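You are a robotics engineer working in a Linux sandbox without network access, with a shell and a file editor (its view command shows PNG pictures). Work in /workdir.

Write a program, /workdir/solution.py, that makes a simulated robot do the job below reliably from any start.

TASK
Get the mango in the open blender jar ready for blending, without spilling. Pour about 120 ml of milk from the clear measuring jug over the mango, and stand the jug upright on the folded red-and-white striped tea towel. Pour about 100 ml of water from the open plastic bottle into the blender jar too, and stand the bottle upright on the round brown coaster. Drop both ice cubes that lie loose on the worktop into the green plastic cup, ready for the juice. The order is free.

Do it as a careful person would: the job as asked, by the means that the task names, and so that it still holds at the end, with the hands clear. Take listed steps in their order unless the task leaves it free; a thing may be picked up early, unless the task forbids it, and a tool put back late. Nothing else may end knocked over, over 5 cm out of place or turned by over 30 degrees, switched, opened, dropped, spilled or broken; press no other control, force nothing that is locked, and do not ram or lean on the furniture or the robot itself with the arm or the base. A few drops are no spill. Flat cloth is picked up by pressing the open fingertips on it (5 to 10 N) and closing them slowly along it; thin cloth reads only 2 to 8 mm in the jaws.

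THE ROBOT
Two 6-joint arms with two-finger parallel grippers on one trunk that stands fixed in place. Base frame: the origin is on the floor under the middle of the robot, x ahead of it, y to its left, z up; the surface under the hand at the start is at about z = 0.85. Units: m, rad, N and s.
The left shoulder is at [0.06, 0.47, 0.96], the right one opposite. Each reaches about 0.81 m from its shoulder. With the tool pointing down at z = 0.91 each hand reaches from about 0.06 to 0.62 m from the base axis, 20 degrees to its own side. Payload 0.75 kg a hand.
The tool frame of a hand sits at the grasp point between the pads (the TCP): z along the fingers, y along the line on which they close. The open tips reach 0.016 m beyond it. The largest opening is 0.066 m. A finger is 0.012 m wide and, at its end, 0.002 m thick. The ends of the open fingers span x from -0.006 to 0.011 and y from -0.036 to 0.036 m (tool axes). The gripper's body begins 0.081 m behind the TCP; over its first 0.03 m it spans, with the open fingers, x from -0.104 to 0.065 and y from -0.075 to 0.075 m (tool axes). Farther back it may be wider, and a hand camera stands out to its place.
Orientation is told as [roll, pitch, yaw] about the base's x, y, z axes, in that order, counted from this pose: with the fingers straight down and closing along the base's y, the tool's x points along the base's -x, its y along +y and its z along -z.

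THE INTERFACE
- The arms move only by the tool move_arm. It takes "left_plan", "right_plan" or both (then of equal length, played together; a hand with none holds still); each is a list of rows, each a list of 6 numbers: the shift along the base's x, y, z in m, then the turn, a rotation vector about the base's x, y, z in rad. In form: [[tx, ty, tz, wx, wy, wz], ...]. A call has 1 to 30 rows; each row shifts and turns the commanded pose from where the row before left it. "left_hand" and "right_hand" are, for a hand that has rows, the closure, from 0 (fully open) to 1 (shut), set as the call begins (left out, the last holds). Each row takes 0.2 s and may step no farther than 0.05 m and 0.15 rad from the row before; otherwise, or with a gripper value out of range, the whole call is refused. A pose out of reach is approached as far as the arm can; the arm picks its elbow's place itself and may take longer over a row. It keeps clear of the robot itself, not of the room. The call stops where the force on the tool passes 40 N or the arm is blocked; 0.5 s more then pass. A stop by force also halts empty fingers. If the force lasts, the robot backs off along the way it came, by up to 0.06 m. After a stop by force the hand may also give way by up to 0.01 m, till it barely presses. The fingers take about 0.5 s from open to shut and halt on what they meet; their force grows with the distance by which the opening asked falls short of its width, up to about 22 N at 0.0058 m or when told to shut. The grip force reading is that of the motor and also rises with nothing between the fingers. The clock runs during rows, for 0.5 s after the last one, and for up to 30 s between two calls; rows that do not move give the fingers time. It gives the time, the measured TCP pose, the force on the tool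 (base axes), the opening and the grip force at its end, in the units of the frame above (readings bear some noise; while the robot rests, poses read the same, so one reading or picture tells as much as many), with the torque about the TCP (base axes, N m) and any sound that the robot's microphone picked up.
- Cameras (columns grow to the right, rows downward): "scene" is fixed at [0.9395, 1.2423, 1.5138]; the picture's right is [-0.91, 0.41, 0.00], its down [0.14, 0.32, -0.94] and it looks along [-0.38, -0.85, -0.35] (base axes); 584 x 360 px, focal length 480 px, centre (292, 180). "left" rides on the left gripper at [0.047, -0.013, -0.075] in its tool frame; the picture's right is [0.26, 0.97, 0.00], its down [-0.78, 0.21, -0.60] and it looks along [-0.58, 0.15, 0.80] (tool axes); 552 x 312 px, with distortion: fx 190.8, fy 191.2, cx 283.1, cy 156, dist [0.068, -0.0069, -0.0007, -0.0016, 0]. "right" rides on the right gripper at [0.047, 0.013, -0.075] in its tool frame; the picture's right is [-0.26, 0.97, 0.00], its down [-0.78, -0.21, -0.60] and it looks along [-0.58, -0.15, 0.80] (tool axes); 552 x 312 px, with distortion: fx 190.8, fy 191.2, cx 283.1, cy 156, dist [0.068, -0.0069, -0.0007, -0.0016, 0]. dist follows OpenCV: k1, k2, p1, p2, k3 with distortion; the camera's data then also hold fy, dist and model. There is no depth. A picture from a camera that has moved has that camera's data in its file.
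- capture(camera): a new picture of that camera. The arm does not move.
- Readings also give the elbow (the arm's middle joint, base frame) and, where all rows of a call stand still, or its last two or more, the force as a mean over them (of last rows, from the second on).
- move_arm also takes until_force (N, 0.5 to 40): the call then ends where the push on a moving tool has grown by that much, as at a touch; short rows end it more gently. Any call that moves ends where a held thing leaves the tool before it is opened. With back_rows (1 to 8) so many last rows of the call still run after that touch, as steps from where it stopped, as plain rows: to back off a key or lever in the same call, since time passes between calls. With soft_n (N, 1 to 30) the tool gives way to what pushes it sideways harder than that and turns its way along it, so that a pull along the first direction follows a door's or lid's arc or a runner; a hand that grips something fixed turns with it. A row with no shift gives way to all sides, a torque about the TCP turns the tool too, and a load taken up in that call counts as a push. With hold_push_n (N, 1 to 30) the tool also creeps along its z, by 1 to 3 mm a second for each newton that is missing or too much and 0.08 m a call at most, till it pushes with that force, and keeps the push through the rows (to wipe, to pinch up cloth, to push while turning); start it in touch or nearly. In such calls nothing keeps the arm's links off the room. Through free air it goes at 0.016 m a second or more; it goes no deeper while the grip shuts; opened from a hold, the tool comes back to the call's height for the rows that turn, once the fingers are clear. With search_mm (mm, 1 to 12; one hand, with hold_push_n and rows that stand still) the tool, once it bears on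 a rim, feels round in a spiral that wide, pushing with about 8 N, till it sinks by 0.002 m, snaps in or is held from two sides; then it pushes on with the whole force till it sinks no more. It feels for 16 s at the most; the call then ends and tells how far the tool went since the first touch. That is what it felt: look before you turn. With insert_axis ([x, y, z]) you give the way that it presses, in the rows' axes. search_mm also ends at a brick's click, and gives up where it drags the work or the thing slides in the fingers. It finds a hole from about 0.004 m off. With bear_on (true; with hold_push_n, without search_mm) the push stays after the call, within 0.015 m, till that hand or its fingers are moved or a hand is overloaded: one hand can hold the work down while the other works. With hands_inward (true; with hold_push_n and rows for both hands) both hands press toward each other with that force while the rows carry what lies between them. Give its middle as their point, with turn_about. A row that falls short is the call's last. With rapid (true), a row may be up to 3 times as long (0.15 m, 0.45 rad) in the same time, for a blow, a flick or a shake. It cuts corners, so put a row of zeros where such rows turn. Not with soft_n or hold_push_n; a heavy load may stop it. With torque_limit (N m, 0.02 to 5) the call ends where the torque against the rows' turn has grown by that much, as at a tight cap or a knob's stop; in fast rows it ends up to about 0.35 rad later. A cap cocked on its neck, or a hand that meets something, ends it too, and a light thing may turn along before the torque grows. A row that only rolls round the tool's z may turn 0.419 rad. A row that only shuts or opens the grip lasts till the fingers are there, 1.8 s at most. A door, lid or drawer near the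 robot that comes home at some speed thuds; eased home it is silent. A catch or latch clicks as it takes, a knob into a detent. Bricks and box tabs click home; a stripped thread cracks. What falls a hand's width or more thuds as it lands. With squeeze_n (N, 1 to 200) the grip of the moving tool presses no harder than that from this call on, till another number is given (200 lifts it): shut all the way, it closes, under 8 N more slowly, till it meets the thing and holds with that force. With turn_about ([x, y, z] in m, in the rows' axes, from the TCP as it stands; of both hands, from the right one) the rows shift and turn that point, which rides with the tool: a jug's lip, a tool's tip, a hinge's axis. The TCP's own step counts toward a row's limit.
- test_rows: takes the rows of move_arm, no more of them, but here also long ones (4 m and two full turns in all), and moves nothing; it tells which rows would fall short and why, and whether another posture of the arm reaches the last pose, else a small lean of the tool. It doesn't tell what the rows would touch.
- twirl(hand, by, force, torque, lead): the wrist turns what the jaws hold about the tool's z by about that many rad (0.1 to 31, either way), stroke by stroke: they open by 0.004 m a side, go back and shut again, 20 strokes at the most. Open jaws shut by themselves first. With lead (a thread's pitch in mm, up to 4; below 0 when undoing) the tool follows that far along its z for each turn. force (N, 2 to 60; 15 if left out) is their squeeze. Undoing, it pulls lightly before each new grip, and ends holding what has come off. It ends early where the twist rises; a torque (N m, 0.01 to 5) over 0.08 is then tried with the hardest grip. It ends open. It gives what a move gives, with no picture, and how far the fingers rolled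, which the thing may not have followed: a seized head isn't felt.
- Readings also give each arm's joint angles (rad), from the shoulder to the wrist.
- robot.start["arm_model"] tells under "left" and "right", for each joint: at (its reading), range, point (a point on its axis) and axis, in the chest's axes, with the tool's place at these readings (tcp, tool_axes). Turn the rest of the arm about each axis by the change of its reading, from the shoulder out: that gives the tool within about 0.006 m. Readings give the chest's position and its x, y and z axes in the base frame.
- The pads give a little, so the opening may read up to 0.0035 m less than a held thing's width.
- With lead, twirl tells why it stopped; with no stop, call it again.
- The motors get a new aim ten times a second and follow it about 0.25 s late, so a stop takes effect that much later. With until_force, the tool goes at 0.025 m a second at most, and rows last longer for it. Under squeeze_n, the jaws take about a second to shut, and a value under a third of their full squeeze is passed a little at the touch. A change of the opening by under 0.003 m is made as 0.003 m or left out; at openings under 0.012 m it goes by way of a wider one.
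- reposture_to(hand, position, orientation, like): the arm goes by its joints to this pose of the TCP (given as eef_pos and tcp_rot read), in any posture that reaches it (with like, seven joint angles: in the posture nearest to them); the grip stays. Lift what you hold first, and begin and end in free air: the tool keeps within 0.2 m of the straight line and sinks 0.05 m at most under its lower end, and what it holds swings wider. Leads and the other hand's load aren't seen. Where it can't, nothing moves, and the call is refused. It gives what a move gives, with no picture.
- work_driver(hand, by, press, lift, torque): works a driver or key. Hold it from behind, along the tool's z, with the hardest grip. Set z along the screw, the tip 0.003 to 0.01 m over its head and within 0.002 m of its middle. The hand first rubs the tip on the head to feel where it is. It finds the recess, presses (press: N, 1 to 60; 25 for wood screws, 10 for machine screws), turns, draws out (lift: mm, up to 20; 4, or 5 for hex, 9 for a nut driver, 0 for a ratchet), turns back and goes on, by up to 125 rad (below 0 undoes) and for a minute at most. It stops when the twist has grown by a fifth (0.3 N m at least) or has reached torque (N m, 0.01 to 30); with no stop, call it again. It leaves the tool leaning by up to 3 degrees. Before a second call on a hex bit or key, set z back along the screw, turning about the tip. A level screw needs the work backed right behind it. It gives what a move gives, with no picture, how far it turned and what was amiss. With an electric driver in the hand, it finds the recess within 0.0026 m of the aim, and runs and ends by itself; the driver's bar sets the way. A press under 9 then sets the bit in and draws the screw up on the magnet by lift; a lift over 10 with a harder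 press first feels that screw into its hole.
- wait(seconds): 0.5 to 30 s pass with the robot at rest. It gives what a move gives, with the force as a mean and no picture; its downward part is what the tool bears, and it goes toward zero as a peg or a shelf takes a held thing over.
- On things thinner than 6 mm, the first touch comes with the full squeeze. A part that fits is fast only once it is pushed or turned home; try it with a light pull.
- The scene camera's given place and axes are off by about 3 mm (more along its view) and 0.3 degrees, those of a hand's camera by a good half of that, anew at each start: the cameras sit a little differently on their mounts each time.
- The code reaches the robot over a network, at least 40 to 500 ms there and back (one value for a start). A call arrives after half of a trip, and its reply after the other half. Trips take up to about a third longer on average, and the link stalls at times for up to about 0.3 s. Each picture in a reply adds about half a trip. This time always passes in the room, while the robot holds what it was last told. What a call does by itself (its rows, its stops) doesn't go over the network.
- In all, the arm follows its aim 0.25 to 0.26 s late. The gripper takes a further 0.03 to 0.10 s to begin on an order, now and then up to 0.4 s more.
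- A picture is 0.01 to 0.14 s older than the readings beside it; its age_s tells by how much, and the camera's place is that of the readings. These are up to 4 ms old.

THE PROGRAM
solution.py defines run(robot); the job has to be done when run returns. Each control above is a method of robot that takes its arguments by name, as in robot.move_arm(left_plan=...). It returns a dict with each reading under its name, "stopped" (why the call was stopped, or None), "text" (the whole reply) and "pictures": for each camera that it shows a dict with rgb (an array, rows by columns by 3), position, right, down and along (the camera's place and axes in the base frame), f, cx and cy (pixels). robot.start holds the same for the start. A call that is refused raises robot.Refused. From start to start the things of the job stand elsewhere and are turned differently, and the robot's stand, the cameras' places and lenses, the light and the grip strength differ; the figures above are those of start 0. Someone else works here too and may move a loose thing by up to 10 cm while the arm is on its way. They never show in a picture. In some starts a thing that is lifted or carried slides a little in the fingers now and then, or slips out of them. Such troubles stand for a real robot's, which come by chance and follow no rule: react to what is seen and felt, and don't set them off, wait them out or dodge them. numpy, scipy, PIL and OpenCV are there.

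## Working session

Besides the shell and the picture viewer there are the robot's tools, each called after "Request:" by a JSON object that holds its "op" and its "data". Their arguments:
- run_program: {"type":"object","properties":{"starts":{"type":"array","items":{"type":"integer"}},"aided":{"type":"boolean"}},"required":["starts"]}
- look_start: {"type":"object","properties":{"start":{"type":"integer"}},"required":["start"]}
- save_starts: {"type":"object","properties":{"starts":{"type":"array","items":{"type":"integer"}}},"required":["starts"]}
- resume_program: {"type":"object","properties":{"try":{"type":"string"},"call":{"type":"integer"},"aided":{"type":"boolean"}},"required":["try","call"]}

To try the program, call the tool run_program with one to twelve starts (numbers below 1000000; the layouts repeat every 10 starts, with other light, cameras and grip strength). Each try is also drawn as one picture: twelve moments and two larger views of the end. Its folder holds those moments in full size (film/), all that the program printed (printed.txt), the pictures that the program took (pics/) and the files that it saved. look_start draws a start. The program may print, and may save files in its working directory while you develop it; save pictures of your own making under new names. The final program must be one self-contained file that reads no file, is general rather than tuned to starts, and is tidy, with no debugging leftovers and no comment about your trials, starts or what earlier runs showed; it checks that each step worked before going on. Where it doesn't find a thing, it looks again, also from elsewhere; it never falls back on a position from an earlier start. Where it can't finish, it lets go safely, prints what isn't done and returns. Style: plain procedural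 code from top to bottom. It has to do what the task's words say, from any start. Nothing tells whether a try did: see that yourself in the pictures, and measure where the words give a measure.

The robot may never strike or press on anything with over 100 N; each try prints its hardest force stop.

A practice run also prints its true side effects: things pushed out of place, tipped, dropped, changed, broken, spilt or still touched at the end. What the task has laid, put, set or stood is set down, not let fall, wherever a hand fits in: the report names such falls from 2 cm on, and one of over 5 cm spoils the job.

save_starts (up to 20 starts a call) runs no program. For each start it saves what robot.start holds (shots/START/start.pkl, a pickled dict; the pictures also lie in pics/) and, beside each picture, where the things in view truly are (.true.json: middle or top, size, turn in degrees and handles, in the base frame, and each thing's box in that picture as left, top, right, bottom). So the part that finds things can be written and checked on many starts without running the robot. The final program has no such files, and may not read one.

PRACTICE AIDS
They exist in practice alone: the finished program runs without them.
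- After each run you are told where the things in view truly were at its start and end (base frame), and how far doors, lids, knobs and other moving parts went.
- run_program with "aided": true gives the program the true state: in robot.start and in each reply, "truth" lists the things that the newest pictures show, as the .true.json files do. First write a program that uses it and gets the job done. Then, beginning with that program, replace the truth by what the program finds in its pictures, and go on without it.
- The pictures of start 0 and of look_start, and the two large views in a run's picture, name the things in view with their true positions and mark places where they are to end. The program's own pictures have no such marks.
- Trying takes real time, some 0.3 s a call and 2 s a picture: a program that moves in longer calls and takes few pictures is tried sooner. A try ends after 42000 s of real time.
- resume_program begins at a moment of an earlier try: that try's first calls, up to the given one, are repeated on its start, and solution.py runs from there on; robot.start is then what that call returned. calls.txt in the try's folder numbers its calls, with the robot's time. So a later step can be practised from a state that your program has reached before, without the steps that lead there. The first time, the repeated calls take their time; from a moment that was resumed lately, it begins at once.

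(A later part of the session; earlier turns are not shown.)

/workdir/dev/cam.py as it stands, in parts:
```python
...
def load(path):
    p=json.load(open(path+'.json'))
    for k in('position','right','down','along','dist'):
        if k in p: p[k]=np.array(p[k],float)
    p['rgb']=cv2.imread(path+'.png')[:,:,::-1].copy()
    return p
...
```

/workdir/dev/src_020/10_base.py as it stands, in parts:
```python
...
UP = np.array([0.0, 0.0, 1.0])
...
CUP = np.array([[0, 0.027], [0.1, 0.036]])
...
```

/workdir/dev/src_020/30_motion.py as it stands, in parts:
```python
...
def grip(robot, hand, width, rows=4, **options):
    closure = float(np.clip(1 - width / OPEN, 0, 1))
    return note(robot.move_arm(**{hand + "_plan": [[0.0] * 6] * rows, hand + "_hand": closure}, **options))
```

```bash
cd /workdir; cat dev/src/40_see.py dev/src/60_options.py
```

```text
# ---------------------------------------------------------------- finding things in pictures

def solid(*rings):
    return np.vstack([ring(radius, height, 36) for height, radius in rings])


def box(length, width, low, high):
    return np.array(list(product((-length / 2, length / 2), (-width / 2, width / 2), (low, high))))


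# What each thing looks like: convex parts, each with its colour and the height up to which its outline counts.
LOOKS = {"coaster": [("cork", solid((0.001, 0.05), (0.006, 0.05)), 1)],
         "towel": [("red", box(0.146, 0.158, 0.004, 0.014), 1)],
         "cup": [("green", solid(*CUP), 1)],
         "jar": [("cream", solid((0.034, 0.047), (0.105, 0.053)), 0.09), ("black", solid((0, 0.049), (0.033, 0.049)), 0.03)],
         "jug": [("cream", solid((0.004, 0.049), (0.025, 0.05)), 0.012), ("line", solid((0.145, 0.0608)), 1)],
         "bottle": [("blue", solid((0.196, 0.0155), (0.2, 0.0155)), 1), ("blue", solid((0.057, 0.032), (0.1, 0.032)), 0.06)],
         "ice": [("icy", box(0.0225, 0.0225, 0, 0.0225), 1)]}
CONVINCING = {"coaster": 0.25, "towel": 0.15, "cup": 0.25, "jar": 0.25, "jug": 0.2, "bottle": 0.15, "ice": 0.4}
# Rows of level and ml for the jar; the mango takes up part of the room below 0.15 m.
JAR_SCALE = np.array([[0.0863, -98], [0.1063, 0], [0.1207, 70], [0.1351, 164], [0.1465, 246], [0.15, 277], [0.2, 780]])


def ramp(values, low, high):
    return np.clip((values - low) / (high - low), 0, 1)


def colours(view):
    """How much each pixel looks like each colour, judged against the white worktop; NaN under the fingers."""
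    if "colours" not in view:
        rgb = np.log(cv2.GaussianBlur(view["rgb"].astype(np.float32), (0, 0), 0.6) + 4)
        dim, bright = np.percentile(rgb[..., 2], [60, 92])
        rgb -= np.median(rgb[(rgb[..., 2] >= dim) & (rgb[..., 2] <= bright)], axis=0)
        red, blue, light = rgb[..., 0] - rgb[..., 1], rgb[..., 2] - rgb[..., 1], rgb[..., 1]
        pale = ndimage.binary_erosion((np.hypot(red, blue) < 0.11) & (light > -0.55), iterations=2)
        maps = {
            "cork": ramp(red, 0.07, 0.19) * ramp(red, 0.45, 0.33) * ramp(blue, -0.12, -0.28) * ramp(blue, -0.7, -0.5),
            "red": ndimage.grey_closing(ramp(red, 0.15, 0.45) * ramp(blue, -0.35, -0.2), 9),
            "green": ramp(red, -0.1, -0.4) * ramp(blue, -0.1, -0.35),
            "cream": ramp(blue, -0.04, -0.14) * ramp(red, 0.18, 0.12) * ramp(red, -0.1, -0.03) * ramp(light, -1, -0.7),
            "black": ramp(light, -0.5, -1.1) * ramp(np.hypot(red, blue), 0.35, 0.2),
            "blue": ramp(blue - red, 0.06, 0.28) * ramp(blue, 0, 0.08),
            "icy": np.where(pale, 24 * (blue - red) - 10 * light, np.float32(np.nan)),
            "line": ramp(ndimage.black_tophat(light, 7), 0.02, 0.2),
            "mark": ramp(ndimage.white_tophat(cv2.GaussianBlur(red, (0, 0), 0.6), 7), 0.01, 0.06),
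            "light": light}
        covered = ndimage.binary_dilation(arms[view["hand"]]["fingers"], iterations=4)
        view["colours"] = {name: np.where(covered, np.float32(np.nan), m) for name, m in maps.items()}
    return view["colours"]


def sample(view, image, points):
    """The image's values where this table of points shows; NaN outside it."""
    pixels = project(view, points).astype(np.float32)
    return cv2.remap(image, pixels[..., 0], pixels[..., 1], cv2.INTER_LINEAR, borderValue=(np.nan,) * 4)


def outline(eye, body):
    """Points along a convex body's outline as this eye sees it, and the outward direction at each."""
    ahead = unit(body.mean(0) - eye)
    across = unit(np.cross(ahead, [0.6, 0.48, 0.64]))
    flat = (body - eye) @ np.c_[across, np.cross(ahead, across)] / ((body - eye) @ ahead)[:, None]
    corners = cv2.convexHull(flat.astype(np.float32), returnPoints=False).ravel()
    loop = body[np.r_[corners, corners[0]]]
    length = np.r_[0, np.linalg.norm(np.diff(loop, axis=0), axis=1).cumsum()]
    points = np.array([np.interp(np.linspace(0, length[-1], 48, endpoint=False), length, c) for c in loop.T]).T
    return points, unit(np.cross(np.roll(points, -1, 0) - np.roll(points, 1, 0), points - eye))


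def edge_strength(kind, values):
    """How fully a colour ends at an outline, from its values at six depths across it, the innermost first."""
    if kind != "ice":
        return np.nan_to_num(values[:, :3].max(1) - values[:, 3:].max(1)).mean(1)
    # Ice is faint. Unlike a shadow or a stain, it has a sharp edge, and that has to show nearly all round.
    step = values[:, 1:3].max(1) - values[:, 3:5].max(1) - 2 * np.abs(values[:, 4] - values[:, 5])
    return np.sort(np.nan_to_num(np.clip(step, -1, 1)))[:, 8:32].mean(1)


def likeness(views, kind, at, heading, shifts, reach):
    """For each shift of the thing, how well its outline fits the views: up to 1."""
    distances, total = np.array([np.linalg.norm(view["t"] - at) for view in views]), np.zeros(len(shifts))
    depths = np.array([-1, -0.65, -0.3, 0.3, 0.65, 1])[:, None, None]
    for colour, body, top in LOOKS[kind]:
        strength, shown = 0, 0
        for view, distance in zip(views, distances):
            points, out = outline(view["t"], at + body @ rot_z(heading).T)
            across = points + (max(reach, 0.026 * distance) if kind == "ice" else reach) * depths * out
            across = across[:, points[:, 2] < at[2] + top]
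            if across.size:
                values = sample(view, colours(view)[colour], across.reshape(-1, 3) + shifts[:, None])
                strength += edge_strength(kind, values.reshape(len(shifts), 6, -1)) / distance ** 2
                shown += np.isfinite(sample(view, colours(view)["light"], across)).mean() / distance ** 2
        total += strength / max(shown, 0.7 / distances.min() ** 2)
    return total / len(LOOKS[kind])


def grid(xs, ys):
    return np.array(list(product(xs, ys, [0.0])))


def in_view(views, point):
    """The seven nearest of the views that show this point."""
    showing = [v for v in views if (np.abs(project(v, point) - v["K"][:2, 2]) < v["K"][:2, 2] + 10).all()]
    return sorted(showing, key=lambda v: np.linalg.norm(v["t"] - point))[:7]


def spout_heading(views, at):
    """Where the jug's spout points, from the bulge of its rim and the red marks of its scale; and how clear that is."""
    headings, beside = np.radians(np.arange(360))[:, None], np.radians(np.arange(-16, 17, 4))
    marks = np.array([0.036, 0.067, 0.095, 0.121])
    signs = [("line", 1, beside, 0.0585 + 0.0125 * np.exp(-(beside / 0.345) ** 2), 0.145),
             ("line", -1, beside, 0.0585, 0.145),
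             ("mark", 1, 1.66, np.interp(marks, *JUG.T), marks),
             ("mark", -1, 1.66, np.interp(marks, *JUG.T), marks - 0.014)]
    score = 0
    for colour, sign, angle, radius, height in signs:
        points = at + np.stack(np.broadcast_arrays(radius * np.cos(headings + angle), radius * np.sin(headings + angle), height), -1)
        values = np.array([sample(view, colours(view)[colour], points) for view in views])
        weights = np.isfinite(values) / np.array([np.linalg.norm(view["t"] - at) for view in views])[:, None, None] ** 2
        usual = np.nansum(values * weights) / (weights.sum() + 1e-6)
        score += sign * (np.nansum((values - usual) * weights, 0) / (weights.sum(0) + 3)).mean(1)
    score = ndimage.gaussian_filter1d(score, 1.5, mode="wrap")
    best = score.argmax()
    return headings[best, 0], score[best] - np.roll(score, -best)[20:-20].max()


def best_near(views, kind, at, heading, step, swing, steps=4):
    """The best fit among shifts by so many steps and, for a thing with corners, turns by some swings."""
    views = in_view(views, at + LOOKS[kind][0][1].mean(0))
    if not views:
        return {"at": at, "heading": heading, "score": 0.0}
    shifts = step * grid(*[range(-steps, steps + 1)] * 2)
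    headings = heading + swing * np.array({"towel": range(-2, 4), "ice": range(-1, 2)}.get(kind, [0]))
    scores = np.array([likeness(views, kind, at, h, shifts, 0.0015 + step) for h in headings])
    i, j = np.unravel_index(scores.argmax(), scores.shape)
    return {"at": at + shifts[j], "heading": headings[i], "score": scores[i, j]}


def fit(views, kind, at):
    """Shifts and turns the thing, in ever finer steps, to where it best fits the views."""
    found, scale = {"at": at, "heading": 0.0}, {"ice": 0.6, "towel": 2}.get(kind, 1)
    for step, swing in ((0.005, 0.52), (0.002, 0.26), (0.001, 0.13), (0.0005, 0.06)):
        found = best_near(views, kind, found["at"], found["heading"], step * scale, swing)
    return best_near(views, kind, found["at"], found["heading"], 0.0035, 0, steps=0)


def search(views, name, middle, span, most=3):
    """Fits of a thing that stands on a free place within these spans of the middle, the best first."""
    kind = kind_of(name)
    step = min(FOOT[kind] / 3.5, 0.01)
    tiles = middle + grid(*[np.arange(4 * step - s, s, 9 * step) for s in span])
    rough = sorted((best_near(views, kind, at, 0.0, step, 0.52) for at in tiles), key=lambda f: -f["score"])
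    fits = [fit(views, kind, f["at"]) for f in [f for f in rough if is_free(name, f["at"])][:most]]
    return sorted((f for f in fits if is_free(name, f["at"])), key=lambda f: -f["score"])


def is_free(name, at):
    """Whether a thing could stand at this place, which no other thing takes up."""
    return (all(np.linalg.norm(at - thing["at"]) > FOOT[kind_of(other)] + FOOT[kind_of(name)] - 0.006
                for other, thing in things.items() if other not in (name, *held()) and abs(thing["at"][2] - at[2]) < 0.002)
            and not any(((at + 0.01 * UP > low) & (at < high)).all() for low, high in keep_out))


def sighting(views, name):
    """The best convincing fit of a thing that may have been moved, or None. Its last place counts for more."""
    at, kind = things[name]["at"], kind_of(name)
    fits = [f for f in [fit(views, kind, at)] + search(views, name, at, (0.14, 0.14)) if f["score"] > CONVINCING[kind]]
    for found in fits:
        found["moved"] = np.linalg.norm(found["at"] - at) > max(0.015, 0.3 * FOOT[kind])
    return max(fits, key=lambda f: f["score"] * (1 if f["moved"] else 1.3), default=None)


def is_in_place(view, name, refine=True):
    """Whether the view shows the thing where it was last seen; if it shows it elsewhere, that is noted."""
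    found = sighting([view], name)
    if found and (refine or found["moved"]):
        things[name]["at"] = found["at"]
    return bool(found) and not found["moved"]


def recognise(views, name, with_spout=False):
    """Notes where the views show a thing, and tells whether that is sure."""
    thing, found = things[name], sighting(views, name)
    if not found:
        return False
    sure = len(views) > 1 or not found["moved"]
    if with_spout:
        found["heading"], clearness = spout_heading(views, found["at"])
        sure = sure and clearness > 0.3 and (len(views) > 1 or abs(wrap(found["heading"] - thing["heading"])) < 0.1)
    elif name in ("jar", "jug"):
        found["heading"] = thing["heading"]
    thing.update(found)
    return sure


def jar_level(view):
    """How high the liquid stands in the jar, read off its edge on the near wall."""
    at, heights = things["jar"]["at"], np.arange(0.08, 0.2, 0.00025)
    around = np.array([level(heading_of(view["t"] - at) + a) for a in np.linspace(-0.6, 0.6, 41)])
    points = at + (np.interp(heights, *JAR.T)[:, None, None] - 0.003) * around + heights[:, None, None] * UP
    wall = sample(view, cv2.cvtColor(view["rgb"].astype(np.float32) / 255, cv2.COLOR_RGB2Lab), points)
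    wall = ndimage.gaussian_filter(np.nan_to_num(wall), (1, 1, 0))
    change = np.median(np.linalg.norm(wall[24:] - ndimage.uniform_filter1d(wall, 24, axis=0)[:-24], axis=2), axis=1)
    edges = np.flatnonzero(change[40:] > max(0.25 * change[40:].max(), 3.5 * np.median(change[:40]), 2.5))
    if len(edges) == 0:
        raise Trouble("the level in the jar can't be seen")
    near = slice(edges[0] + 32, edges[0] + 50)
    rise = np.maximum.accumulate(change[near])
    return np.interp(rise[-1] / 2, rise, heights[24:][near])


def known_heights(views, points, seen):
    """The coaster's height for features that lie on it, NaN for all others."""
    on_cork = np.zeros(len(points))
    for k, view in enumerate(views):
        rows = seen[seen[:, 0] == k]
        if len(rows):
            rays = np.c_[rows[:, 2:], np.ones(len(rows))] @ view["R"].T
            on_cork[rows[:, 1].astype(int)] += sample(view, colours(view)["cork"], view["t"] + rays[None])[0] > 0.7
    return np.where((on_cork >= 2) & (np.abs(points[:, 2] - TABLE) < 0.025), TABLE + HEIGHT["coaster"], np.nan)

# ---------------------------------------------------------------- ways to grasp, pour, watch and set down

HANDLE_RADIUS = 0.0965
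ROUND = np.radians(np.arange(0, 360, 10))


def skin_of(name):
    """Points on a thing's surface, in its own axes."""
    if name == "jug":
        rings = [ring(np.interp(z, *JUG.T), z, 16) for z in np.linspace(0, 0.145, 6)]
        return np.vstack(rings + [[[0.07, 0, 0.145], [-0.103, 0, 0.135], [-0.103, 0, 0.03]]])
    if name == "bottle":
        return np.vstack([ring(np.interp(z, *BOTTLE.T), z, 8) for z in (0, 0.035, 0.07, 0.1, 0.135, 0.165, 0.19, 0.213)])
    return np.vstack([ring(0.016, z, 6) for z in (0, 0.023)])


def set_load(hand, name, foot, axes):
    """Notes how a thing with this foot and these axes sits in the hand."""
    p, R = tool_pose(hand)
    skin = (foot - p + skin_of(name) @ axes.T) @ R
    arms[hand]["load"] = {"name": name, "liquid": name in ("jug", "bottle"), "foot": R.T @ (foot - p), "axes": R.T @ axes,
                          "skin": np.c_[skin, np.zeros(len(skin))], "width": arms[hand]["width"]}


def holding_pose(load, foot, axes):
    """The tool's pose that gives the held thing this foot and these axes."""
    R = axes @ load["axes"].T
    return foot - R @ load["foot"], R


def grasp_options(name):
    """Ways to bring the open fingers round a thing."""
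    at, own = things[name]["at"], things[name]["heading"]
    options = []
    if name == "bottle":  # The jaws barely span it, so they slide down over its shoulder.
        for heading, pitch in product(ROUND, (15, 20, 25)):
            R, p = tool_axes(heading, np.radians(pitch)), at + 0.078 * UP + 0.019 * level(heading)
            peek = p + 0.12 * UP - 0.1 * level(heading), tool_axes(heading, np.radians(48))
            options.append({"cost": 0.02 * abs(pitch - 20), "poses": [peek, (p + 0.11 * UP, R), (p, R)]})
    elif name == "jug":  # One finger goes inside the handle's hook, so that the jug can't swing.
        for side, pitch in product((-1, 1), (15, 20, 25, 30)):
            R, p = tool_axes(own + side * np.pi / 2, np.radians(pitch)), at + 0.087 * UP - HANDLE_RADIUS * level(own)
            for back in (0.075, 0.05):
                options.append({"cost": 0.02 * abs(pitch - 20) + 10 * (0.075 - back), "poses": [(p - back * R[:, 2], R), (p, R)]})
    else:
        balls = hand_balls(None, HOLDS["ice"][0])
        for heading, pitch, lean in product(ROUND, range(42, 127, 12), (-0.25, 0, 0.25)):
            R = turn(lean * level(heading)) @ tool_axes(heading, np.radians(pitch))
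            p = at - 0.007 * R[:, 2] * [1, 1, 0] + (0.005 + (balls[:, 3] - balls[:, :3] @ R[2]).max()) * UP
            poses = [(p - 0.075 * R[:, 2] + 0.012 * R[:, 0] + 0.025 * UP, R), (p - 0.045 * R[:, 2], R), (p, R)]
            askew = abs(wrap(4 * (heading - own))) / 4
            options.append({"cost": 0.01 * abs(86 - pitch) + 2 * askew + 3 * abs(lean), "poses": poses})
    return options


def pouring_pose(load, heading, twist, tilt):
    """The vessel tipped toward this heading, its lip just clear of the jar; it is over the jar from 45 degrees on."""
    lip = [0.07, 0, 0.145] if load["name"] == "jug" else 0.012 * level(-twist) + 0.213 * UP
    axes = turn(tilt * level(heading + np.pi / 2)) @ rot_z(heading + twist)
    back = np.interp(np.degrees(tilt), [10, 45], [0.08, 0.015]) * level(heading)
    p, R = holding_pose(load, -back - axes @ lip, axes)
    balls = hand_balls(load, load["width"])
    c, radius = p + balls[:, :3] @ R.T, balls[:, 3]
    beside = np.maximum(np.linalg.norm(c[:, :2], axis=1) - radius - 0.075, 0) * np.interp(np.degrees(tilt), [10, 45], [0, 1.5])
    return things["jar"]["at"] + p + (JAR[-1, 0] + 0.024 + (radius - c[:, 2] - beside).max()) * UP, R


def pouring_options(load):
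    if load["name"] == "jug":
        twists = [(t, 0.002 * t * t) for t in (-20, -10, 0, 10, 20)]
    else:
        across = np.degrees(heading_of(load["axes"][1]))
        twists = [(half - across + t, 0.0005 * t * t) for half in (0, 180) for t in (-15, 0, 15)]
    return [{"cost": cost, "heading": heading, "twist": np.radians(twist),
             "poses": [pouring_pose(load, heading, np.radians(twist), tilt) for tilt in np.radians([10, 28, 45, 60, 75, 92])]}
            for heading, (twist, cost) in product(ROUND, twists)]


def viewing_pose(hand, target, heading, dip, distance, above=0.3):
    """The tool's pose in which its camera looks down on the target, and sees it by this angle above the tool's axis."""
    R = tool_axes(heading, dip + above)
    return target - distance * (np.cos(dip) * level(heading) - np.sin(dip) * UP) - R @ (arms[hand]["mount"][0] * [1, 0, 1]), R


def is_hidden(eye, targets, room):
    """Whether something stands between the eye and any of these points."""
    c, posts = np.vstack([np.linspace(eye, target, 25) for target in targets]), room["posts"]
    in_post = (cdist(c[:, :2], posts[:, :2]) < posts[:, 2]) & (c[:, 2:] < posts[:, 3])
    return in_post.any() or (cdist(c, room["balls"][:, :3]) < room["balls"][:, 3] + 0.01).any()


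def viewing_options(hand, kind, at, room, earlier):
    """Poses from which this hand's camera has a free view of a thing, unlike the earlier views."""
    options, nearest = [], 0.22 + 0.4 * HEIGHT[kind] + 0.5 * FOOT[kind]
    best_dip = 45 if kind in ("bottle", "jar") else 70
    for heading, dip, farther in product(ROUND[::2], (25, 35, 45, 60, 75), (0, 0.07, 0.16, 0.26)):
        p, R = viewing_pose(hand, at + HEIGHT[kind] / 2 * UP, heading, np.radians(dip), nearest + farther)
        eye = p + R @ arms[hand]["mount"][0]
        hidden = np.mean([is_hidden(eye, [point], room) for point in at + ring(FOOT[kind], 0.005, 6)])
        alike = sum(max(0.15 - np.linalg.norm(eye - view["t"]), 0) for view in earlier)
        if hidden < 0.4:
            options.append({"cost": 0.012 * abs(dip - best_dip) + 4 * farther + 4 * hidden + 15 * alike, "poses": [(p, R)]})
    return options


def watching_options(hand, room):
    """Poses from which this hand's camera has a free view of the level in the jar."""
    at, options = things["jar"]["at"], []
    for heading, dip, distance in product(ROUND, (8, 16, 24), (0.2, 0.25)):
        p, R = viewing_pose(hand, at + 0.125 * UP, heading, np.radians(dip), distance, 0.55)
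        wall = [at + z * UP - 0.066 * level(heading + a) for z in (0.085, 0.15) for a in (-0.5, 0, 0.5)]
        eye = p + R @ arms[hand]["mount"][0]
        if not is_hidden(eye, wall, room):
            foot_hidden = is_hidden(eye, [at + 0.02 * UP - 0.066 * level(heading)], room)
            options.append({"cost": 0.03 * dip + 6 * distance + foot_hidden, "poses": [(p, R)]})
    return options


def standing_options(load, foot):
    options = []
    for heading in ROUND:
        p, R = holding_pose(load, foot, rot_z(heading))
        if load["name"] == "bottle":
            away = [p + 0.12 * UP, p + 0.13 * UP - 0.09 * level(heading_of(R[:, 2]))]
        else:
            away = [p - 0.07 * R[:, 2]]
        options.append({"cost": 0, "foot": foot, "poses": [(point, R) for point in [p + 0.07 * UP, p] + away]})
    return options


def dropping_options(load):
    """Ways to bring the held cube just inside the cup's rim."""
    cube, options = load["foot"] + 0.012 * load["axes"][:, 2], []
    for heading, pitch in product(ROUND[::2], (90, 78, 66, 56)):
        R = tool_axes(heading, np.radians(pitch))
        p = things["cup"]["at"] + (CUP[-1, 0] - 0.006) * UP - R @ cube
        poses = [(p + 0.08 * UP + 0.035 * R[:, 0], R), (p + 0.04 * UP, R), (p, R)]
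        options.append({"cost": 0.012 * (90 - pitch), "poses": poses})
    return options
```

```bash
cd /workdir; cat dev/src/70_skills.py dev/src/90_main.py dev/devlog.py
```

```text
# ---------------------------------------------------------------- looking round

# Postures in which either hand's camera shows the worktop from all sides, from well above all that stands on it.
SURVEY = np.array([[0.40, -0.45, 1.74, -0.03, 1.94, -0.31], [0.01, 0.14, 1.12, 0.16, 2.11, -1.34],
                   [0.48, 0.15, 1.17, -0.26, 1.43, -0.08], [0.51, -0.21, 1.29, 0.20, 1.75, 0.76],
                   [1.27, -0.14, 1.53, -0.26, 1.92, 0.70], [0.85, 0.20, 1.07, 0.11, 1.65, -0.43],
                   [1.15, 0.14, 0.94, 0.11, 1.79, 0.67], [1.17, 0.45, 0.73, 0.15, 1.49, 0.85]])
# Corners of the crowded parts of the worktop, counted from the jar: both sides, behind it, and along the wall.
CROWDED = np.array([[[-0.25, -1, 0], [1, -0.45, 0.05]], [[-0.18, -1, 0], [-0.08, -0.38, 0.02]], [[0.02, -1, 0], [1, -0.42, 0.13]],
                    [[0.075, -0.01, 0], [1, 1, 0.16]], [[0.31, -1, 0], [1, 1, 0.3]]])
WORKTOP = np.array([0.47, 0, TABLE])


def go_home(robot, hand):
    goal = arms[hand]["home"] + arms[hand]["error"][:6]
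    if np.abs(true_joints(hand) - goal).max() > 0.1:
        travel(robot, hand, [{"path": [goal]}], "its rest")


def survey(robot):
    """Calibrates the arms and finds the things of the job, with a second round of pictures if one is missing."""
    views = [make_view(robot.start["pictures"][hand], hand) for hand in arms]
    names = ("jar", "cup", "coaster", "towel", "bottle", "jug")
    for offset in (0, [-0.12, 0, -0.05, 0, -0.1, 0.4]):
        for hand, arm in arms.items():
            for posture in SURVEY + offset:
                hop(robot, hand, posture + arm["error"][:6])
                views.append(look(robot, hand))
            hop(robot, hand, arm["home"] + arm["error"][:6])
        calibrate(views)
        things.clear()
        for name in names:
            fits = search(views, name, WORKTOP, (0.3, 0.6), 2)
            if fits and fits[0]["score"] > CONVINCING[name]:
                things[name] = fits[0]
        if len(things) == len(names):
            break
    if "jar" in things:
        things["jar"]["heading"] = -np.pi / 2
        keep_out[:] = things["jar"]["at"] + CROWDED
    if "jug" in things:
        things["jug"]["heading"] = spout_heading(views, things["jug"]["at"])[0]
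    for found in search(views, "ice", WORKTOP - [0.08, 0, 0], (0.2, 0.45), 8):
        if found["score"] > 0.6 * CONVINCING["ice"] and is_free("ice", found["at"]) and len(cubes()) < 2:
            note_cube(found)


def note_cube(found):
    things[next(name for name in map("ice cube {}".format, count(1)) if name not in things)] = found


def view_of(robot, hand, name, at=None, earlier=()):
    """Takes the hand to where it sees a thing well, or else a place where it may be, and gives the picture."""
    at = things[name]["at"] if at is None else at
    options = viewing_options(hand, kind_of(name), at, surroundings(hand, name), earlier)
    travel(robot, hand, choose(hand, options, surroundings(hand), OPEN, 0.035), f"a view of the {name}")
    return look(robot, hand)


def locate(robot, hand, name, with_spout=False):
    """Looks at a thing afresh, from more sides where one view leaves a doubt."""
    views = []
    for _ in range(5):
        views.append(view_of(robot, hand, name, earlier=views))
        if recognise(views[-3:], name, with_spout):
            return
    raise Trouble(f"the {name} isn't found")


def finds_new_cube(robot, view, spot):
    """Whether a view shows a loose cube near this spot that wasn't known; a second view has to bear it out."""
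    for found in search([view], "ice", spot, (0.13, 0.13))[:2]:
        if found["score"] > CONVINCING["ice"]:
            found = fit([view_of(robot, view["hand"], "ice", found["at"], [view])], "ice", found["at"])
            if found["score"] > CONVINCING["ice"] and is_free("ice", found["at"]):
                note_cube(found)
                return True
    return False


def search_for_ice(robot):
    """Looks over the worktop from near by, part by part, till an ice cube shows."""
    for x, y in product((-0.16, 0), (0.1, 0.28, 0.46, -0.08, -0.26)):
        spot, hand = WORKTOP + [x, y, 0], "left" if y > 0 else "right"
        go_home(robot, OTHER[hand])
        with suppress(Trouble):
            if finds_new_cube(robot, view_of(robot, hand, "ice", spot), spot):
                return
    raise Trouble("no ice cube is found")


# ---------------------------------------------------------------- taking and putting down

def pass_through(robot, hand, poses):
    for pose in poses:
        move(robot, hand, pose, 0.015)
        settle(robot, hand, pose)


def grasps(hand, name):
    return choose(hand, grasp_options(name), surroundings(hand, name), HOLDS[kind_of(name)][0], -0.004)


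def pick_up(robot, hand, name):
    """Finds a thing, checks from close by that it is still there, grasps it and lifts it a little."""
    opening, squeeze, least, greatest = HOLDS[kind_of(name)]
    for _ in range(4):
        go_home(robot, OTHER[hand])
        locate(robot, hand, name, with_spout=name == "jug")
        planned, way = things[name]["at"], travel(robot, hand, grasps(hand, name), f"the {name}")
        settle(robot, hand, way["poses"][0], 0.005)
        view = view_of(robot, OTHER[hand], name) if name == "jug" else look(robot, hand)
        if not is_in_place(view, name, refine=view["hand"] == hand):
            continue
        poses = [(p + things[name]["at"] - planned, R) for p, R in way["poses"]]
        grip(robot, hand, opening, rows=1)
        pass_through(robot, hand, poses[1:])
        grip(robot, hand, 0, rows=6, squeeze_n=squeeze)
        if least < arms[hand]["width"] < greatest:
            set_load(hand, name, things[name]["at"], rot_z(things[name]["heading"]))
            p, R = tool_pose(hand)
            return pass_through(robot, hand, [(p + 0.04 * UP, R)])
        grip(robot, hand, opening)
        pass_through(robot, hand, poses[-2::-1])
        grip(robot, hand, OPEN)
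    raise Trouble(f"the {name} can't be grasped")


def lower_to_touch(robot, hand, pose):
    """Lowers the load toward this pose in short steps, till something bears it."""
    move(robot, hand, (pose[0] + 0.04 * UP, pose[1]), 0.01)
    heights, pushes = [tool_pose(hand)[0][2]], []
    while heights[-1] > pose[0][2] - 0.03 and len(heights) < 25:
        reply = note(robot.move_arm(**{hand + "_plan": [[0, 0, -0.004, 0, 0, 0], [0.0] * 6]}))
        heights.append(tool_pose(hand)[0][2])
        pushes.append(reply[hand + "_force"][2])
        if len(pushes) > 2:
            last, both = heights[-2] - heights[-1], heights[-3] - heights[-1]
            if both < 0.003 or last < 0.002 and pushes[-1] > np.median(pushes) + 5:
                return True
    return False


def set_down(robot, hand, way):
    """Stands the held thing below where it hovers, lets go and draws the hand away."""
    load = arms[hand]["load"]
    settle(robot, hand, way["poses"][0])
    if not lower_to_touch(robot, hand, way["poses"][1]):
        pass_through(robot, hand, way["poses"][:1])
        raise Trouble(f"nothing bears the {load['name']}")
    grip(robot, hand, HOLDS[kind_of(load["name"])][0])
    p, R = tool_pose(hand)
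    things[load["name"]].update(at=way["foot"], heading=heading_of(R @ load["axes"][:, 0]))
    arms[hand]["load"] = None
    for point, _ in way["poses"][2:]:
        move(robot, hand, (point + p - way["poses"][1][0], R), 0.012)
    grip(robot, hand, OPEN)


def stand_on(robot, hand, mat):
    """Stands the held vessel on the middle of a mat, which the other hand watches."""
    watcher, load = OTHER[hand], arms[hand]["load"]
    for _ in range(4):
        go_home(robot, watcher)
        options = standing_options(load, things[mat]["at"] + HEIGHT[mat] * UP)
        way = travel(robot, hand, choose(hand, options, surroundings(hand), load["width"]), f"the {mat}")
        if is_in_place(view_of(robot, watcher, mat), mat, refine=False):
            return set_down(robot, hand, way)
        locate(robot, watcher, mat)
    raise Trouble(f"the {mat} doesn't stay in its place")


def put_back(robot, hand):
    """Stands what the hand holds on the worktop, as near as can be to where it was taken from."""
    load = arms[hand]["load"]
    go_home(robot, OTHER[hand])
    options = [dict(option, cost=20 * np.linalg.norm(shift))
               for shift in grid([0, 0.05], [-0.05, 0, 0.05])
               for option in standing_options(load, things[load["name"]]["at"] + shift)]
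    set_down(robot, hand, travel(robot, hand, choose(hand, options, surroundings(hand), load["width"]), "a free place"))


def drop_in_cup(robot, hand):
    """Lets the held cube go inside the cup's rim."""
    load = arms[hand]["load"]
    for _ in range(4):
        go_home(robot, OTHER[hand])
        planned = things["cup"]["at"]
        way = travel(robot, hand, choose(hand, dropping_options(load), surroundings(hand, "cup"), load["width"]), "the cup")
        if is_in_place(look(robot, hand), "cup"):
            poses = [(p + things["cup"]["at"] - planned, R) for p, R in way["poses"]]
            pass_through(robot, hand, poses[1:])
            arms[hand]["load"] = None
            del things[load["name"]]
            grip(robot, hand, 0.034)
            pass_through(robot, hand, poses[-2::-1])
            return grip(robot, hand, OPEN)
        locate(robot, OTHER[hand], "cup")
    raise Trouble("the cup doesn't stay in its place")


# ---------------------------------------------------------------- pouring

# For each vessel, in degrees: a tilt at which nothing runs yet, the steepest, the longest step; and the ml per degree.
TILTS = {"bottle": (68, 102, 2.0, 22), "jug": (46, 88, 3.5, 13)}


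def get_ready_to_pour(robot, hand):
    """Brings the vessel above the jar and the other hand to where it sees the level; gives the way to pour."""
    watcher, load = OTHER[hand], arms[hand]["load"]
    for _ in range(3):
        go_home(robot, watcher)
        for way in choose(hand, pouring_options(load), surroundings(hand), load["width"]):
            room = surroundings(watcher)
            room["balls"] = np.vstack([arm_balls(hand, q, load["width"])[0] for q in way["path"][::2]])
            places = choose(watcher, watching_options(watcher, room), room, OPEN, 0.02)
            if places and find_route(hand, way["path"][0]):
                break
        else:
            raise Trouble(f"there is no room to pour from the {load['name']}")
        travel(robot, hand, [way], "the jar")
        if is_in_place(view_of(robot, watcher, "jar"), "jar", refine=False):
            travel(robot, watcher, places, "a view of the level")
            if is_in_place(look(robot, watcher), "jar"):
                return way
        locate(robot, watcher, "jar")
    raise Trouble("the jar doesn't stay in its place")


def tip(robot, hand, way, start, end, pace, rest=1):
    """Tips the vessel from one tilt to another, by about pace degrees a row."""
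    tilts = np.radians(start + (end - start) * eased(int(abs(end - start) / pace) + 2))
    follow(robot, hand, [pouring_pose(arms[hand]["load"], way["heading"], way["twist"], t) for t in tilts], rest)


def pour(robot, job, others):
    """Pours what is still missing of the job's amount and keeps count; others is what the other jobs have added."""
    hand, watcher = job["hand"], OTHER[job["hand"]]
    way = get_ready_to_pour(robot, hand)
    tilt, steepest, longest, ml_per_degree = TILTS[job["vessel"]]
    height = jar_level(look(robot, watcher))
    bias = np.clip(height - np.interp(others + job["poured"], *JAR_SCALE.T[::-1]), -0.006, 0.006)
    zero = np.interp(height - bias, *JAR_SCALE.T) - job["poured"]

    def measure():
        job["poured"] = float(np.interp(jar_level(look(robot, watcher)) - bias, *JAR_SCALE.T) - zero)

    now = 10
    try:
        while job["poured"] < job["amount"] - 6 and tilt < steepest:
            tip(robot, hand, way, now, tilt, 2.2)
            now, then = tilt, 0.0
            while tilt < steepest:
                before = job["poured"]
                measure()
                rate, then = max(job["poured"] - before, 0) / (arms[hand]["time"] - then), arms[hand]["time"]
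                if job["poured"] + 1.8 * rate > job["amount"]:
                    break
                tilt += np.clip(0.55 * (job["amount"] + 8 - job["poured"] - 4 * rate) / ml_per_degree, 0, longest)
                tip(robot, hand, way, now, tilt, 0.7, rest=3)
                now = tilt
            tip(robot, hand, way, now, tilt - 9, 3, rest=8)
            now = tilt - 9
            measure()
    finally:
        if arms[hand]["load"]:
            tip(robot, hand, way, now, 10, 2.5)
    measure()
    job["tipped fully"] = tilt >= steepest


# ---------------------------------------------------------------- the job

def need(*names):
    for name in names:
        if name not in things:
            raise Trouble(f"the {name} isn't found")


def is_poured(job):
    return job["poured"] > job["amount"] - 8


def serve(robot, job, others):
    """Pours from one vessel, stands it on its mat and checks how it stands."""
    hand, vessel, mat = job["hand"], job["vessel"], job["mat"]
    need(vessel, mat, "jar")
    if not arms[hand]["load"]:
        pick_up(robot, hand, vessel)
    if not (is_poured(job) or job["tipped fully"]):
        pour(robot, job, others)
    stand_on(robot, hand, mat)
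    go_home(robot, OTHER[hand])
    locate(robot, hand, vessel)
    if np.linalg.norm((things[vessel]["at"] - things[mat]["at"])[:2]) > FOOT[mat] - FOOT[vessel]:
        raise Trouble(f"the {vessel} stands off the middle of the {mat}")
    job["stood"] = True


def ice_effort(hand, name):
    """How hard it is for this hand to take a cube and to reach the cup."""
    load = {"foot": np.zeros(3), "axes": np.eye(3)}
    ways = grasps(hand, name), choose(hand, dropping_options(load), surroundings(hand, "cup"), OPEN)
    return sum(options[0]["cost"] if options else 99 for options in ways)


def fetch_ice(robot, loose):
    """Takes one of so many loose cubes to the cup, and checks that it hasn't landed beside it."""
    need("cup")
    hand = next((hand for hand in arms if arms[hand]["load"]), None)
    if hand is None:
        if not cubes():
            search_for_ice(robot)
        hand, name = min(product(arms, cubes()), key=lambda pair: ice_effort(*pair))
        go_home(robot, OTHER[hand])
        locate(robot, hand, "cup")
        try:
            pick_up(robot, hand, name)
        except Trouble:
            del things[name]
            raise
    drop_in_cup(robot, hand)
    with suppress(Trouble):
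        finds_new_cube(robot, view_of(robot, hand, "cup"), things["cup"]["at"])
    if len(cubes()) >= loose:
        raise Trouble("the ice cube missed the cup")


def persist(robot, step, *arguments):
    """Tries a step up to four times and tells whether it worked; either way it leaves the hands empty if it can."""
    for _ in range(4):
        try:
            step(robot, *arguments)
            return True
        except Trouble as trouble:
            print(f"Trouble: {trouble}.")
            for hand, arm in arms.items():
                if not arm["load"]:
                    grip(robot, hand, OPEN)
    for hand, arm in arms.items():
        if arm["load"]:
            with suppress(Trouble):
                put_back(robot, hand)
    return False


def run(robot):
    for hand in arms:
        set_up_arm(robot.start, hand)
    jobs = [{"liquid": "water", "amount": 100, "vessel": "bottle", "mat": "coaster", "hand": "left"},
            {"liquid": "milk", "amount": 120, "vessel": "jug", "mat": "towel", "hand": "right"}]
    undone, in_jar = [], 0.0
    persist(robot, survey)
    for job in jobs:
        job.update({"poured": 0.0, "tipped fully": False, "stood": False})
        persist(robot, serve, job, in_jar)
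        in_jar += job["poured"]
        print(f"Poured {job['poured']:.0f} ml of {job['liquid']}.")
        if not is_poured(job):
            undone.append(f"pouring {job['amount']} ml of {job['liquid']}")
        if not job["stood"]:
            undone.append(f"standing the {job['vessel']} on the {job['mat']}")
    loose = 2
    for _ in range(2):
        loose -= persist(robot, fetch_ice, loose)
    if loose:
        undone.append(f"dropping {loose} of the ice cubes into the cup")
    for hand in arms:
        persist(robot, go_home, hand)
    print("Not done: " + "; ".join(undone) + "." if undone else "Done.")


# ================================================================ DEV LOGGING
import pickle as _pk, copy as _cp, traceback as _tb, time as _tm
_REC, _TXT, _ST = [], [], {"n": 0, "t": 0, "truth": [], "known": {}}
_NAMES = {'jug': 'measuring jug', 'jar': 'blender jar', 'towel': 'folded tea towel', 'bottle': 'water bottle', 'coaster': 'coaster', 'cup': 'plastic cup', 'ice': 'ice cube'}
def _say(*a): _TXT.append("%3d %6.1f " % (_ST["n"], _ST["t"]) + " ".join(str(x) for x in a))
def _foot(t, k):
    a = np.radians(t['yaw']); at = np.array([*t['centre'][:2], t['foot_top_z'][0]])
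    if k == 'jug': a += np.pi; at = at + .0145 * level(a)
    if k == 'jar': at = at - .026 * level(a)
    return at, a
def _err(name, at=None, heading=None):
    k = kind_of(name); T = [_foot(t, k) for t in _ST["truth"] if t['name'] == _NAMES[k]]
    if not T or (at is None and name not in things): return "[no truth]"
    if at is None: at, heading = things[name]["at"], things[name]["heading"]
    p, a = min(T, key=lambda t: np.linalg.norm(t[0][:2] - at[:2])); m = {"jug": 1, "ice": 4, "towel": 4}.get(k)
    return "[err %.0f %.0f%s]" % (*(at - p)[:2] * 1000, " %.0fdeg" % (np.degrees(wrap(m * (heading - a))) / m) if m else "")
class _Proxy:
    def __init__(s, r): s._r, s.start, s.Refused = r, r.start, r.Refused
    def __getattr__(s, name):
        def call(**k):
            _ST["n"] += 1
            try: r = getattr(s._r, name)(**k)
            except s.Refused as e:
                _say("REFUSED", name, str(e)[:150]); raise
            _ST["t"] = r.get("time_s", _ST["t"])
            if r.get("truth") is not None:
                _ST["truth"] = r["truth"]
                for t in r["truth"]:
                    if t['name'] == 'ice cube' and not any(kind_of(n) == 'ice' for n in held()):
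                        K = _ST.setdefault("ice", [])
                        if all(np.linalg.norm(np.subtract(c, t['centre'])) > .003 for c in K):
                            K.append(t['centre']); _say("TRUE ICE", t['centre'], t['yaw'])
                    if t['name'] in ('ice cube', 'mango piece', 'drinking glass', 'mango'): continue
                    old = _ST["known"].get(t['name']); _ST["known"][t['name']] = t
                    if old and not any(_NAMES[kind_of(n)] == t['name'] for n in held()) and np.linalg.norm(np.subtract(old['centre'], t['centre'])) > .004:
                        _say("TRUE MOVE", t['name'], old['centre'], old['yaw'], '->', t['centre'], t['yaw'], t['tilt'])
            if r.get("stopped"): _say("STOPPED", name, r["stopped"])
            for key in r:
                if "sound" in key or "hear" in key: _say("SOUND", r[key])
            _REC.append({"n": _ST["n"], "call": name, "args": k, "reply": {a: b for a, b in r.items() if a != "pictures"},
                         "load": {h: arms[h].get("load") and {a: b for a, b in arms[h]["load"].items() if a != "skin"} for h in arms}})
            return r
        return call
def _wrap(name, after):
    f = globals()[name]
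    def g(*a, **k):
        t0 = _tm.process_time()
        try: r = f(*a, **k)
        except Trouble as e:
            _say("TROUBLE in", name, e); raise
        after(r, _tm.process_time() - t0, *a, **k); return r
    globals()[name] = g
def _looked(v, dt, robot, hand):
    v["n"] = _ST["n"]
    _REC[-1].update(view={a: b for a, b in v.items() if a not in ("colours",)}, things=_cp.deepcopy(things))
def _fitted(r, dt, views, kind, at): _ST.setdefault("fits", []).append("%.2f%s" % (r["score"], _err(kind, r["at"], r["heading"]) if kind != "jug" else _err(kind, r["at"], 0).split(" ")[0] + " " + " ".join(_err(kind, r["at"], 0).split(" ")[1:3]) + "]"))
def _fits(): return " ".join(_ST.pop("fits", []))
_wrap("look", _looked); _wrap("fit", _fitted)
_wrap("calibrate", lambda r, dt, v: _say("calibrated cpu %.1f" % dt, len(r[0]), "points", *[np.degrees(arms[h]["error"][:6]).round(1) for h in arms]))
_wrap("survey", lambda r, dt, robot: (_fits(), _say("surveyed cpu %.1f" % dt, *["\n      %s %s %.2f %s" % (n, t["at"][:2].round(3), t["score"], _serr(n)) for n, t in things.items()])))
def _serr(n):
    keep = _ST["truth"]; _ST["truth"] = [t for r in _REC for t in r["reply"].get("truth") or []]
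    e = _err(n); _ST["truth"] = keep; return e
_wrap("is_in_place", lambda r, dt, v, n, *a, **k: _say("in place?", n, r, _fits()))
_wrap("recognise", lambda r, dt, v, n, *a: _say("recognise", n, len(v), r, _err(n), "of", _fits()))
_wrap("spout_heading", lambda r, dt, v, at: _say("spout %.0f clear %.2f" % (np.degrees(r[0]), r[1])))
def _tilt():
    return [("%.1f" % np.degrees(np.arccos((tool_pose(h)[1] @ arms[h]["load"]["axes"])[2, 2])), [t["tilt"] for t in _ST["truth"] if t["name"] == _NAMES[kind_of(arms[h]["load"]["name"])]]) for h in arms if arms[h]["load"]]
_wrap("jar_level", lambda r, dt, v: _say("level %.1f" % (r * 1000), _tilt()))
_wrap("travel", lambda r, dt, robot, h, o, p: _say(h, "->", p, "cost %.2f gap %.3f" % (r.get("cost", 0), r.get("gap", 0)), r["path"][0].round(1), "cpu %.1f" % dt))
_wrap("grip", lambda r, dt, robot, h, w, **k: _say("grip", h, w, "->", r[h + "_grip_width"], r[h + "_grip_force"]))
_wrap("lower_to_touch", lambda r, dt, robot, h, pose: _say("touch", r, "%.1f mm above plan" % (1000 * (tool_pose(h)[0][2] - pose[0][2])), _tilt()))
_run = run
def run(robot):
    try: _run(_Proxy(robot))
    except Exception:
        _say(_tb.format_exc()); print(_tb.format_exc()[-600:])
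    _say("end cpu %.0f" % _tm.process_time())
    open("log.txt", "w").write("\n".join(_TXT) + "\n")
    _pk.dump({"rec": _REC, "arms": arms, "things": things, "keep_out": keep_out}, open("log.pkl", "wb"))
```

```bash
cd /workdir/dev; export OMP_NUM_THREADS=1 OPENBLAS_NUM_THREADS=1; cat ed.py; python3 - <<'E'
import re
p='src/60_options.py'; s=open(p).read()
s=s.replace('''"""Ways to bring the held cube just inside the cup's rim."""''','''"""Ways to bring the held cube into the cup's mouth, with the fingers still clear of the rim."""''')
s=s.replace('(CUP[-1, 0] - 0.006) * UP - R @ cube','(CUP[-1, 0] + 0.003) * UP - R @ cube')
open(p,'w').write(s)
p='src/70_skills.py'; s=open(p).read()
s=s.replace('grip(robot, hand, 0.034)','grip(robot, hand, load["width"] + 0.011)')
s=s.replace('''"""Lets the held cube go inside the cup's rim."""''','''"""Lets the held cube go in the cup's mouth."""''')
open(p,'w').write(s)
E
./mk.sh; grep -h "grip .* 0 ->" ../runs/020*/log.txt | awk '{print $7}' | sort | tr '\n' ' '; timeout 550 python3 fake.py 0 10 | tail -20
```

```text
def sub(f,*pairs):
    s=open(f).read()
    for a,b in pairs:
        assert s.count(a)==1,(f,a,s.count(a))
        s=s.replace(a,b)
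    open(f,'w').write(s)
def cut(f,a,b,new):
    s=open(f).read();i=s.index(a);j=s.index(b,i) if b else len(s)
    open(f,'w').write(s[:i]+new+s[j:])
0.0088 0.009 0.0092 0.0092 0.0092 0.0093 0.0094 0.0094 0.0095 0.0096 0.0222 0.0222 0.0222 0.0223 0.0223 0.0223 0.0223 0.0223 0.0223 0.0224 0.0224 0.0224 0.0224 0.0224 0.0224 0.0224 0.0224 0.0224 0.0224 0.0224 0.0532 0.054 0.0541 0.0541 0.0542 0.0545 0.0549 0.055 0.055 0.0551 0 jug [-0.17 -0.26] handle 98 hops 57 pics 62 t 10 
1 jug [-0.2  -0.31] handle 84 hops 54 pics 62 t 12 
2 jug [-0.15 -0.25] handle 158 hops 56 pics 62 t 8 
3 jug [-0.17 -0.22] handle -31 hops 56 pics 62 t 10 
4 jug [-0.17 -0.25] handle 97 hops 52 pics 62 t 10 
5 jug [-0.14 -0.26] handle -40 hops 49 pics 62 t 13 
6 jug [-0.15 -0.21] handle 173 hops 54 pics 62 t 10 
7 jug [-0.17 -0.28] handle 130 hops 57 pics 62 t 9 
8 jug [-0.18 -0.3 ] handle -9 hops 54 pics 62 t 10 
9 jug [-0.14 -0.29] handle 124 hops 61 pics 62 t 9 
0 of 10 had trouble
```

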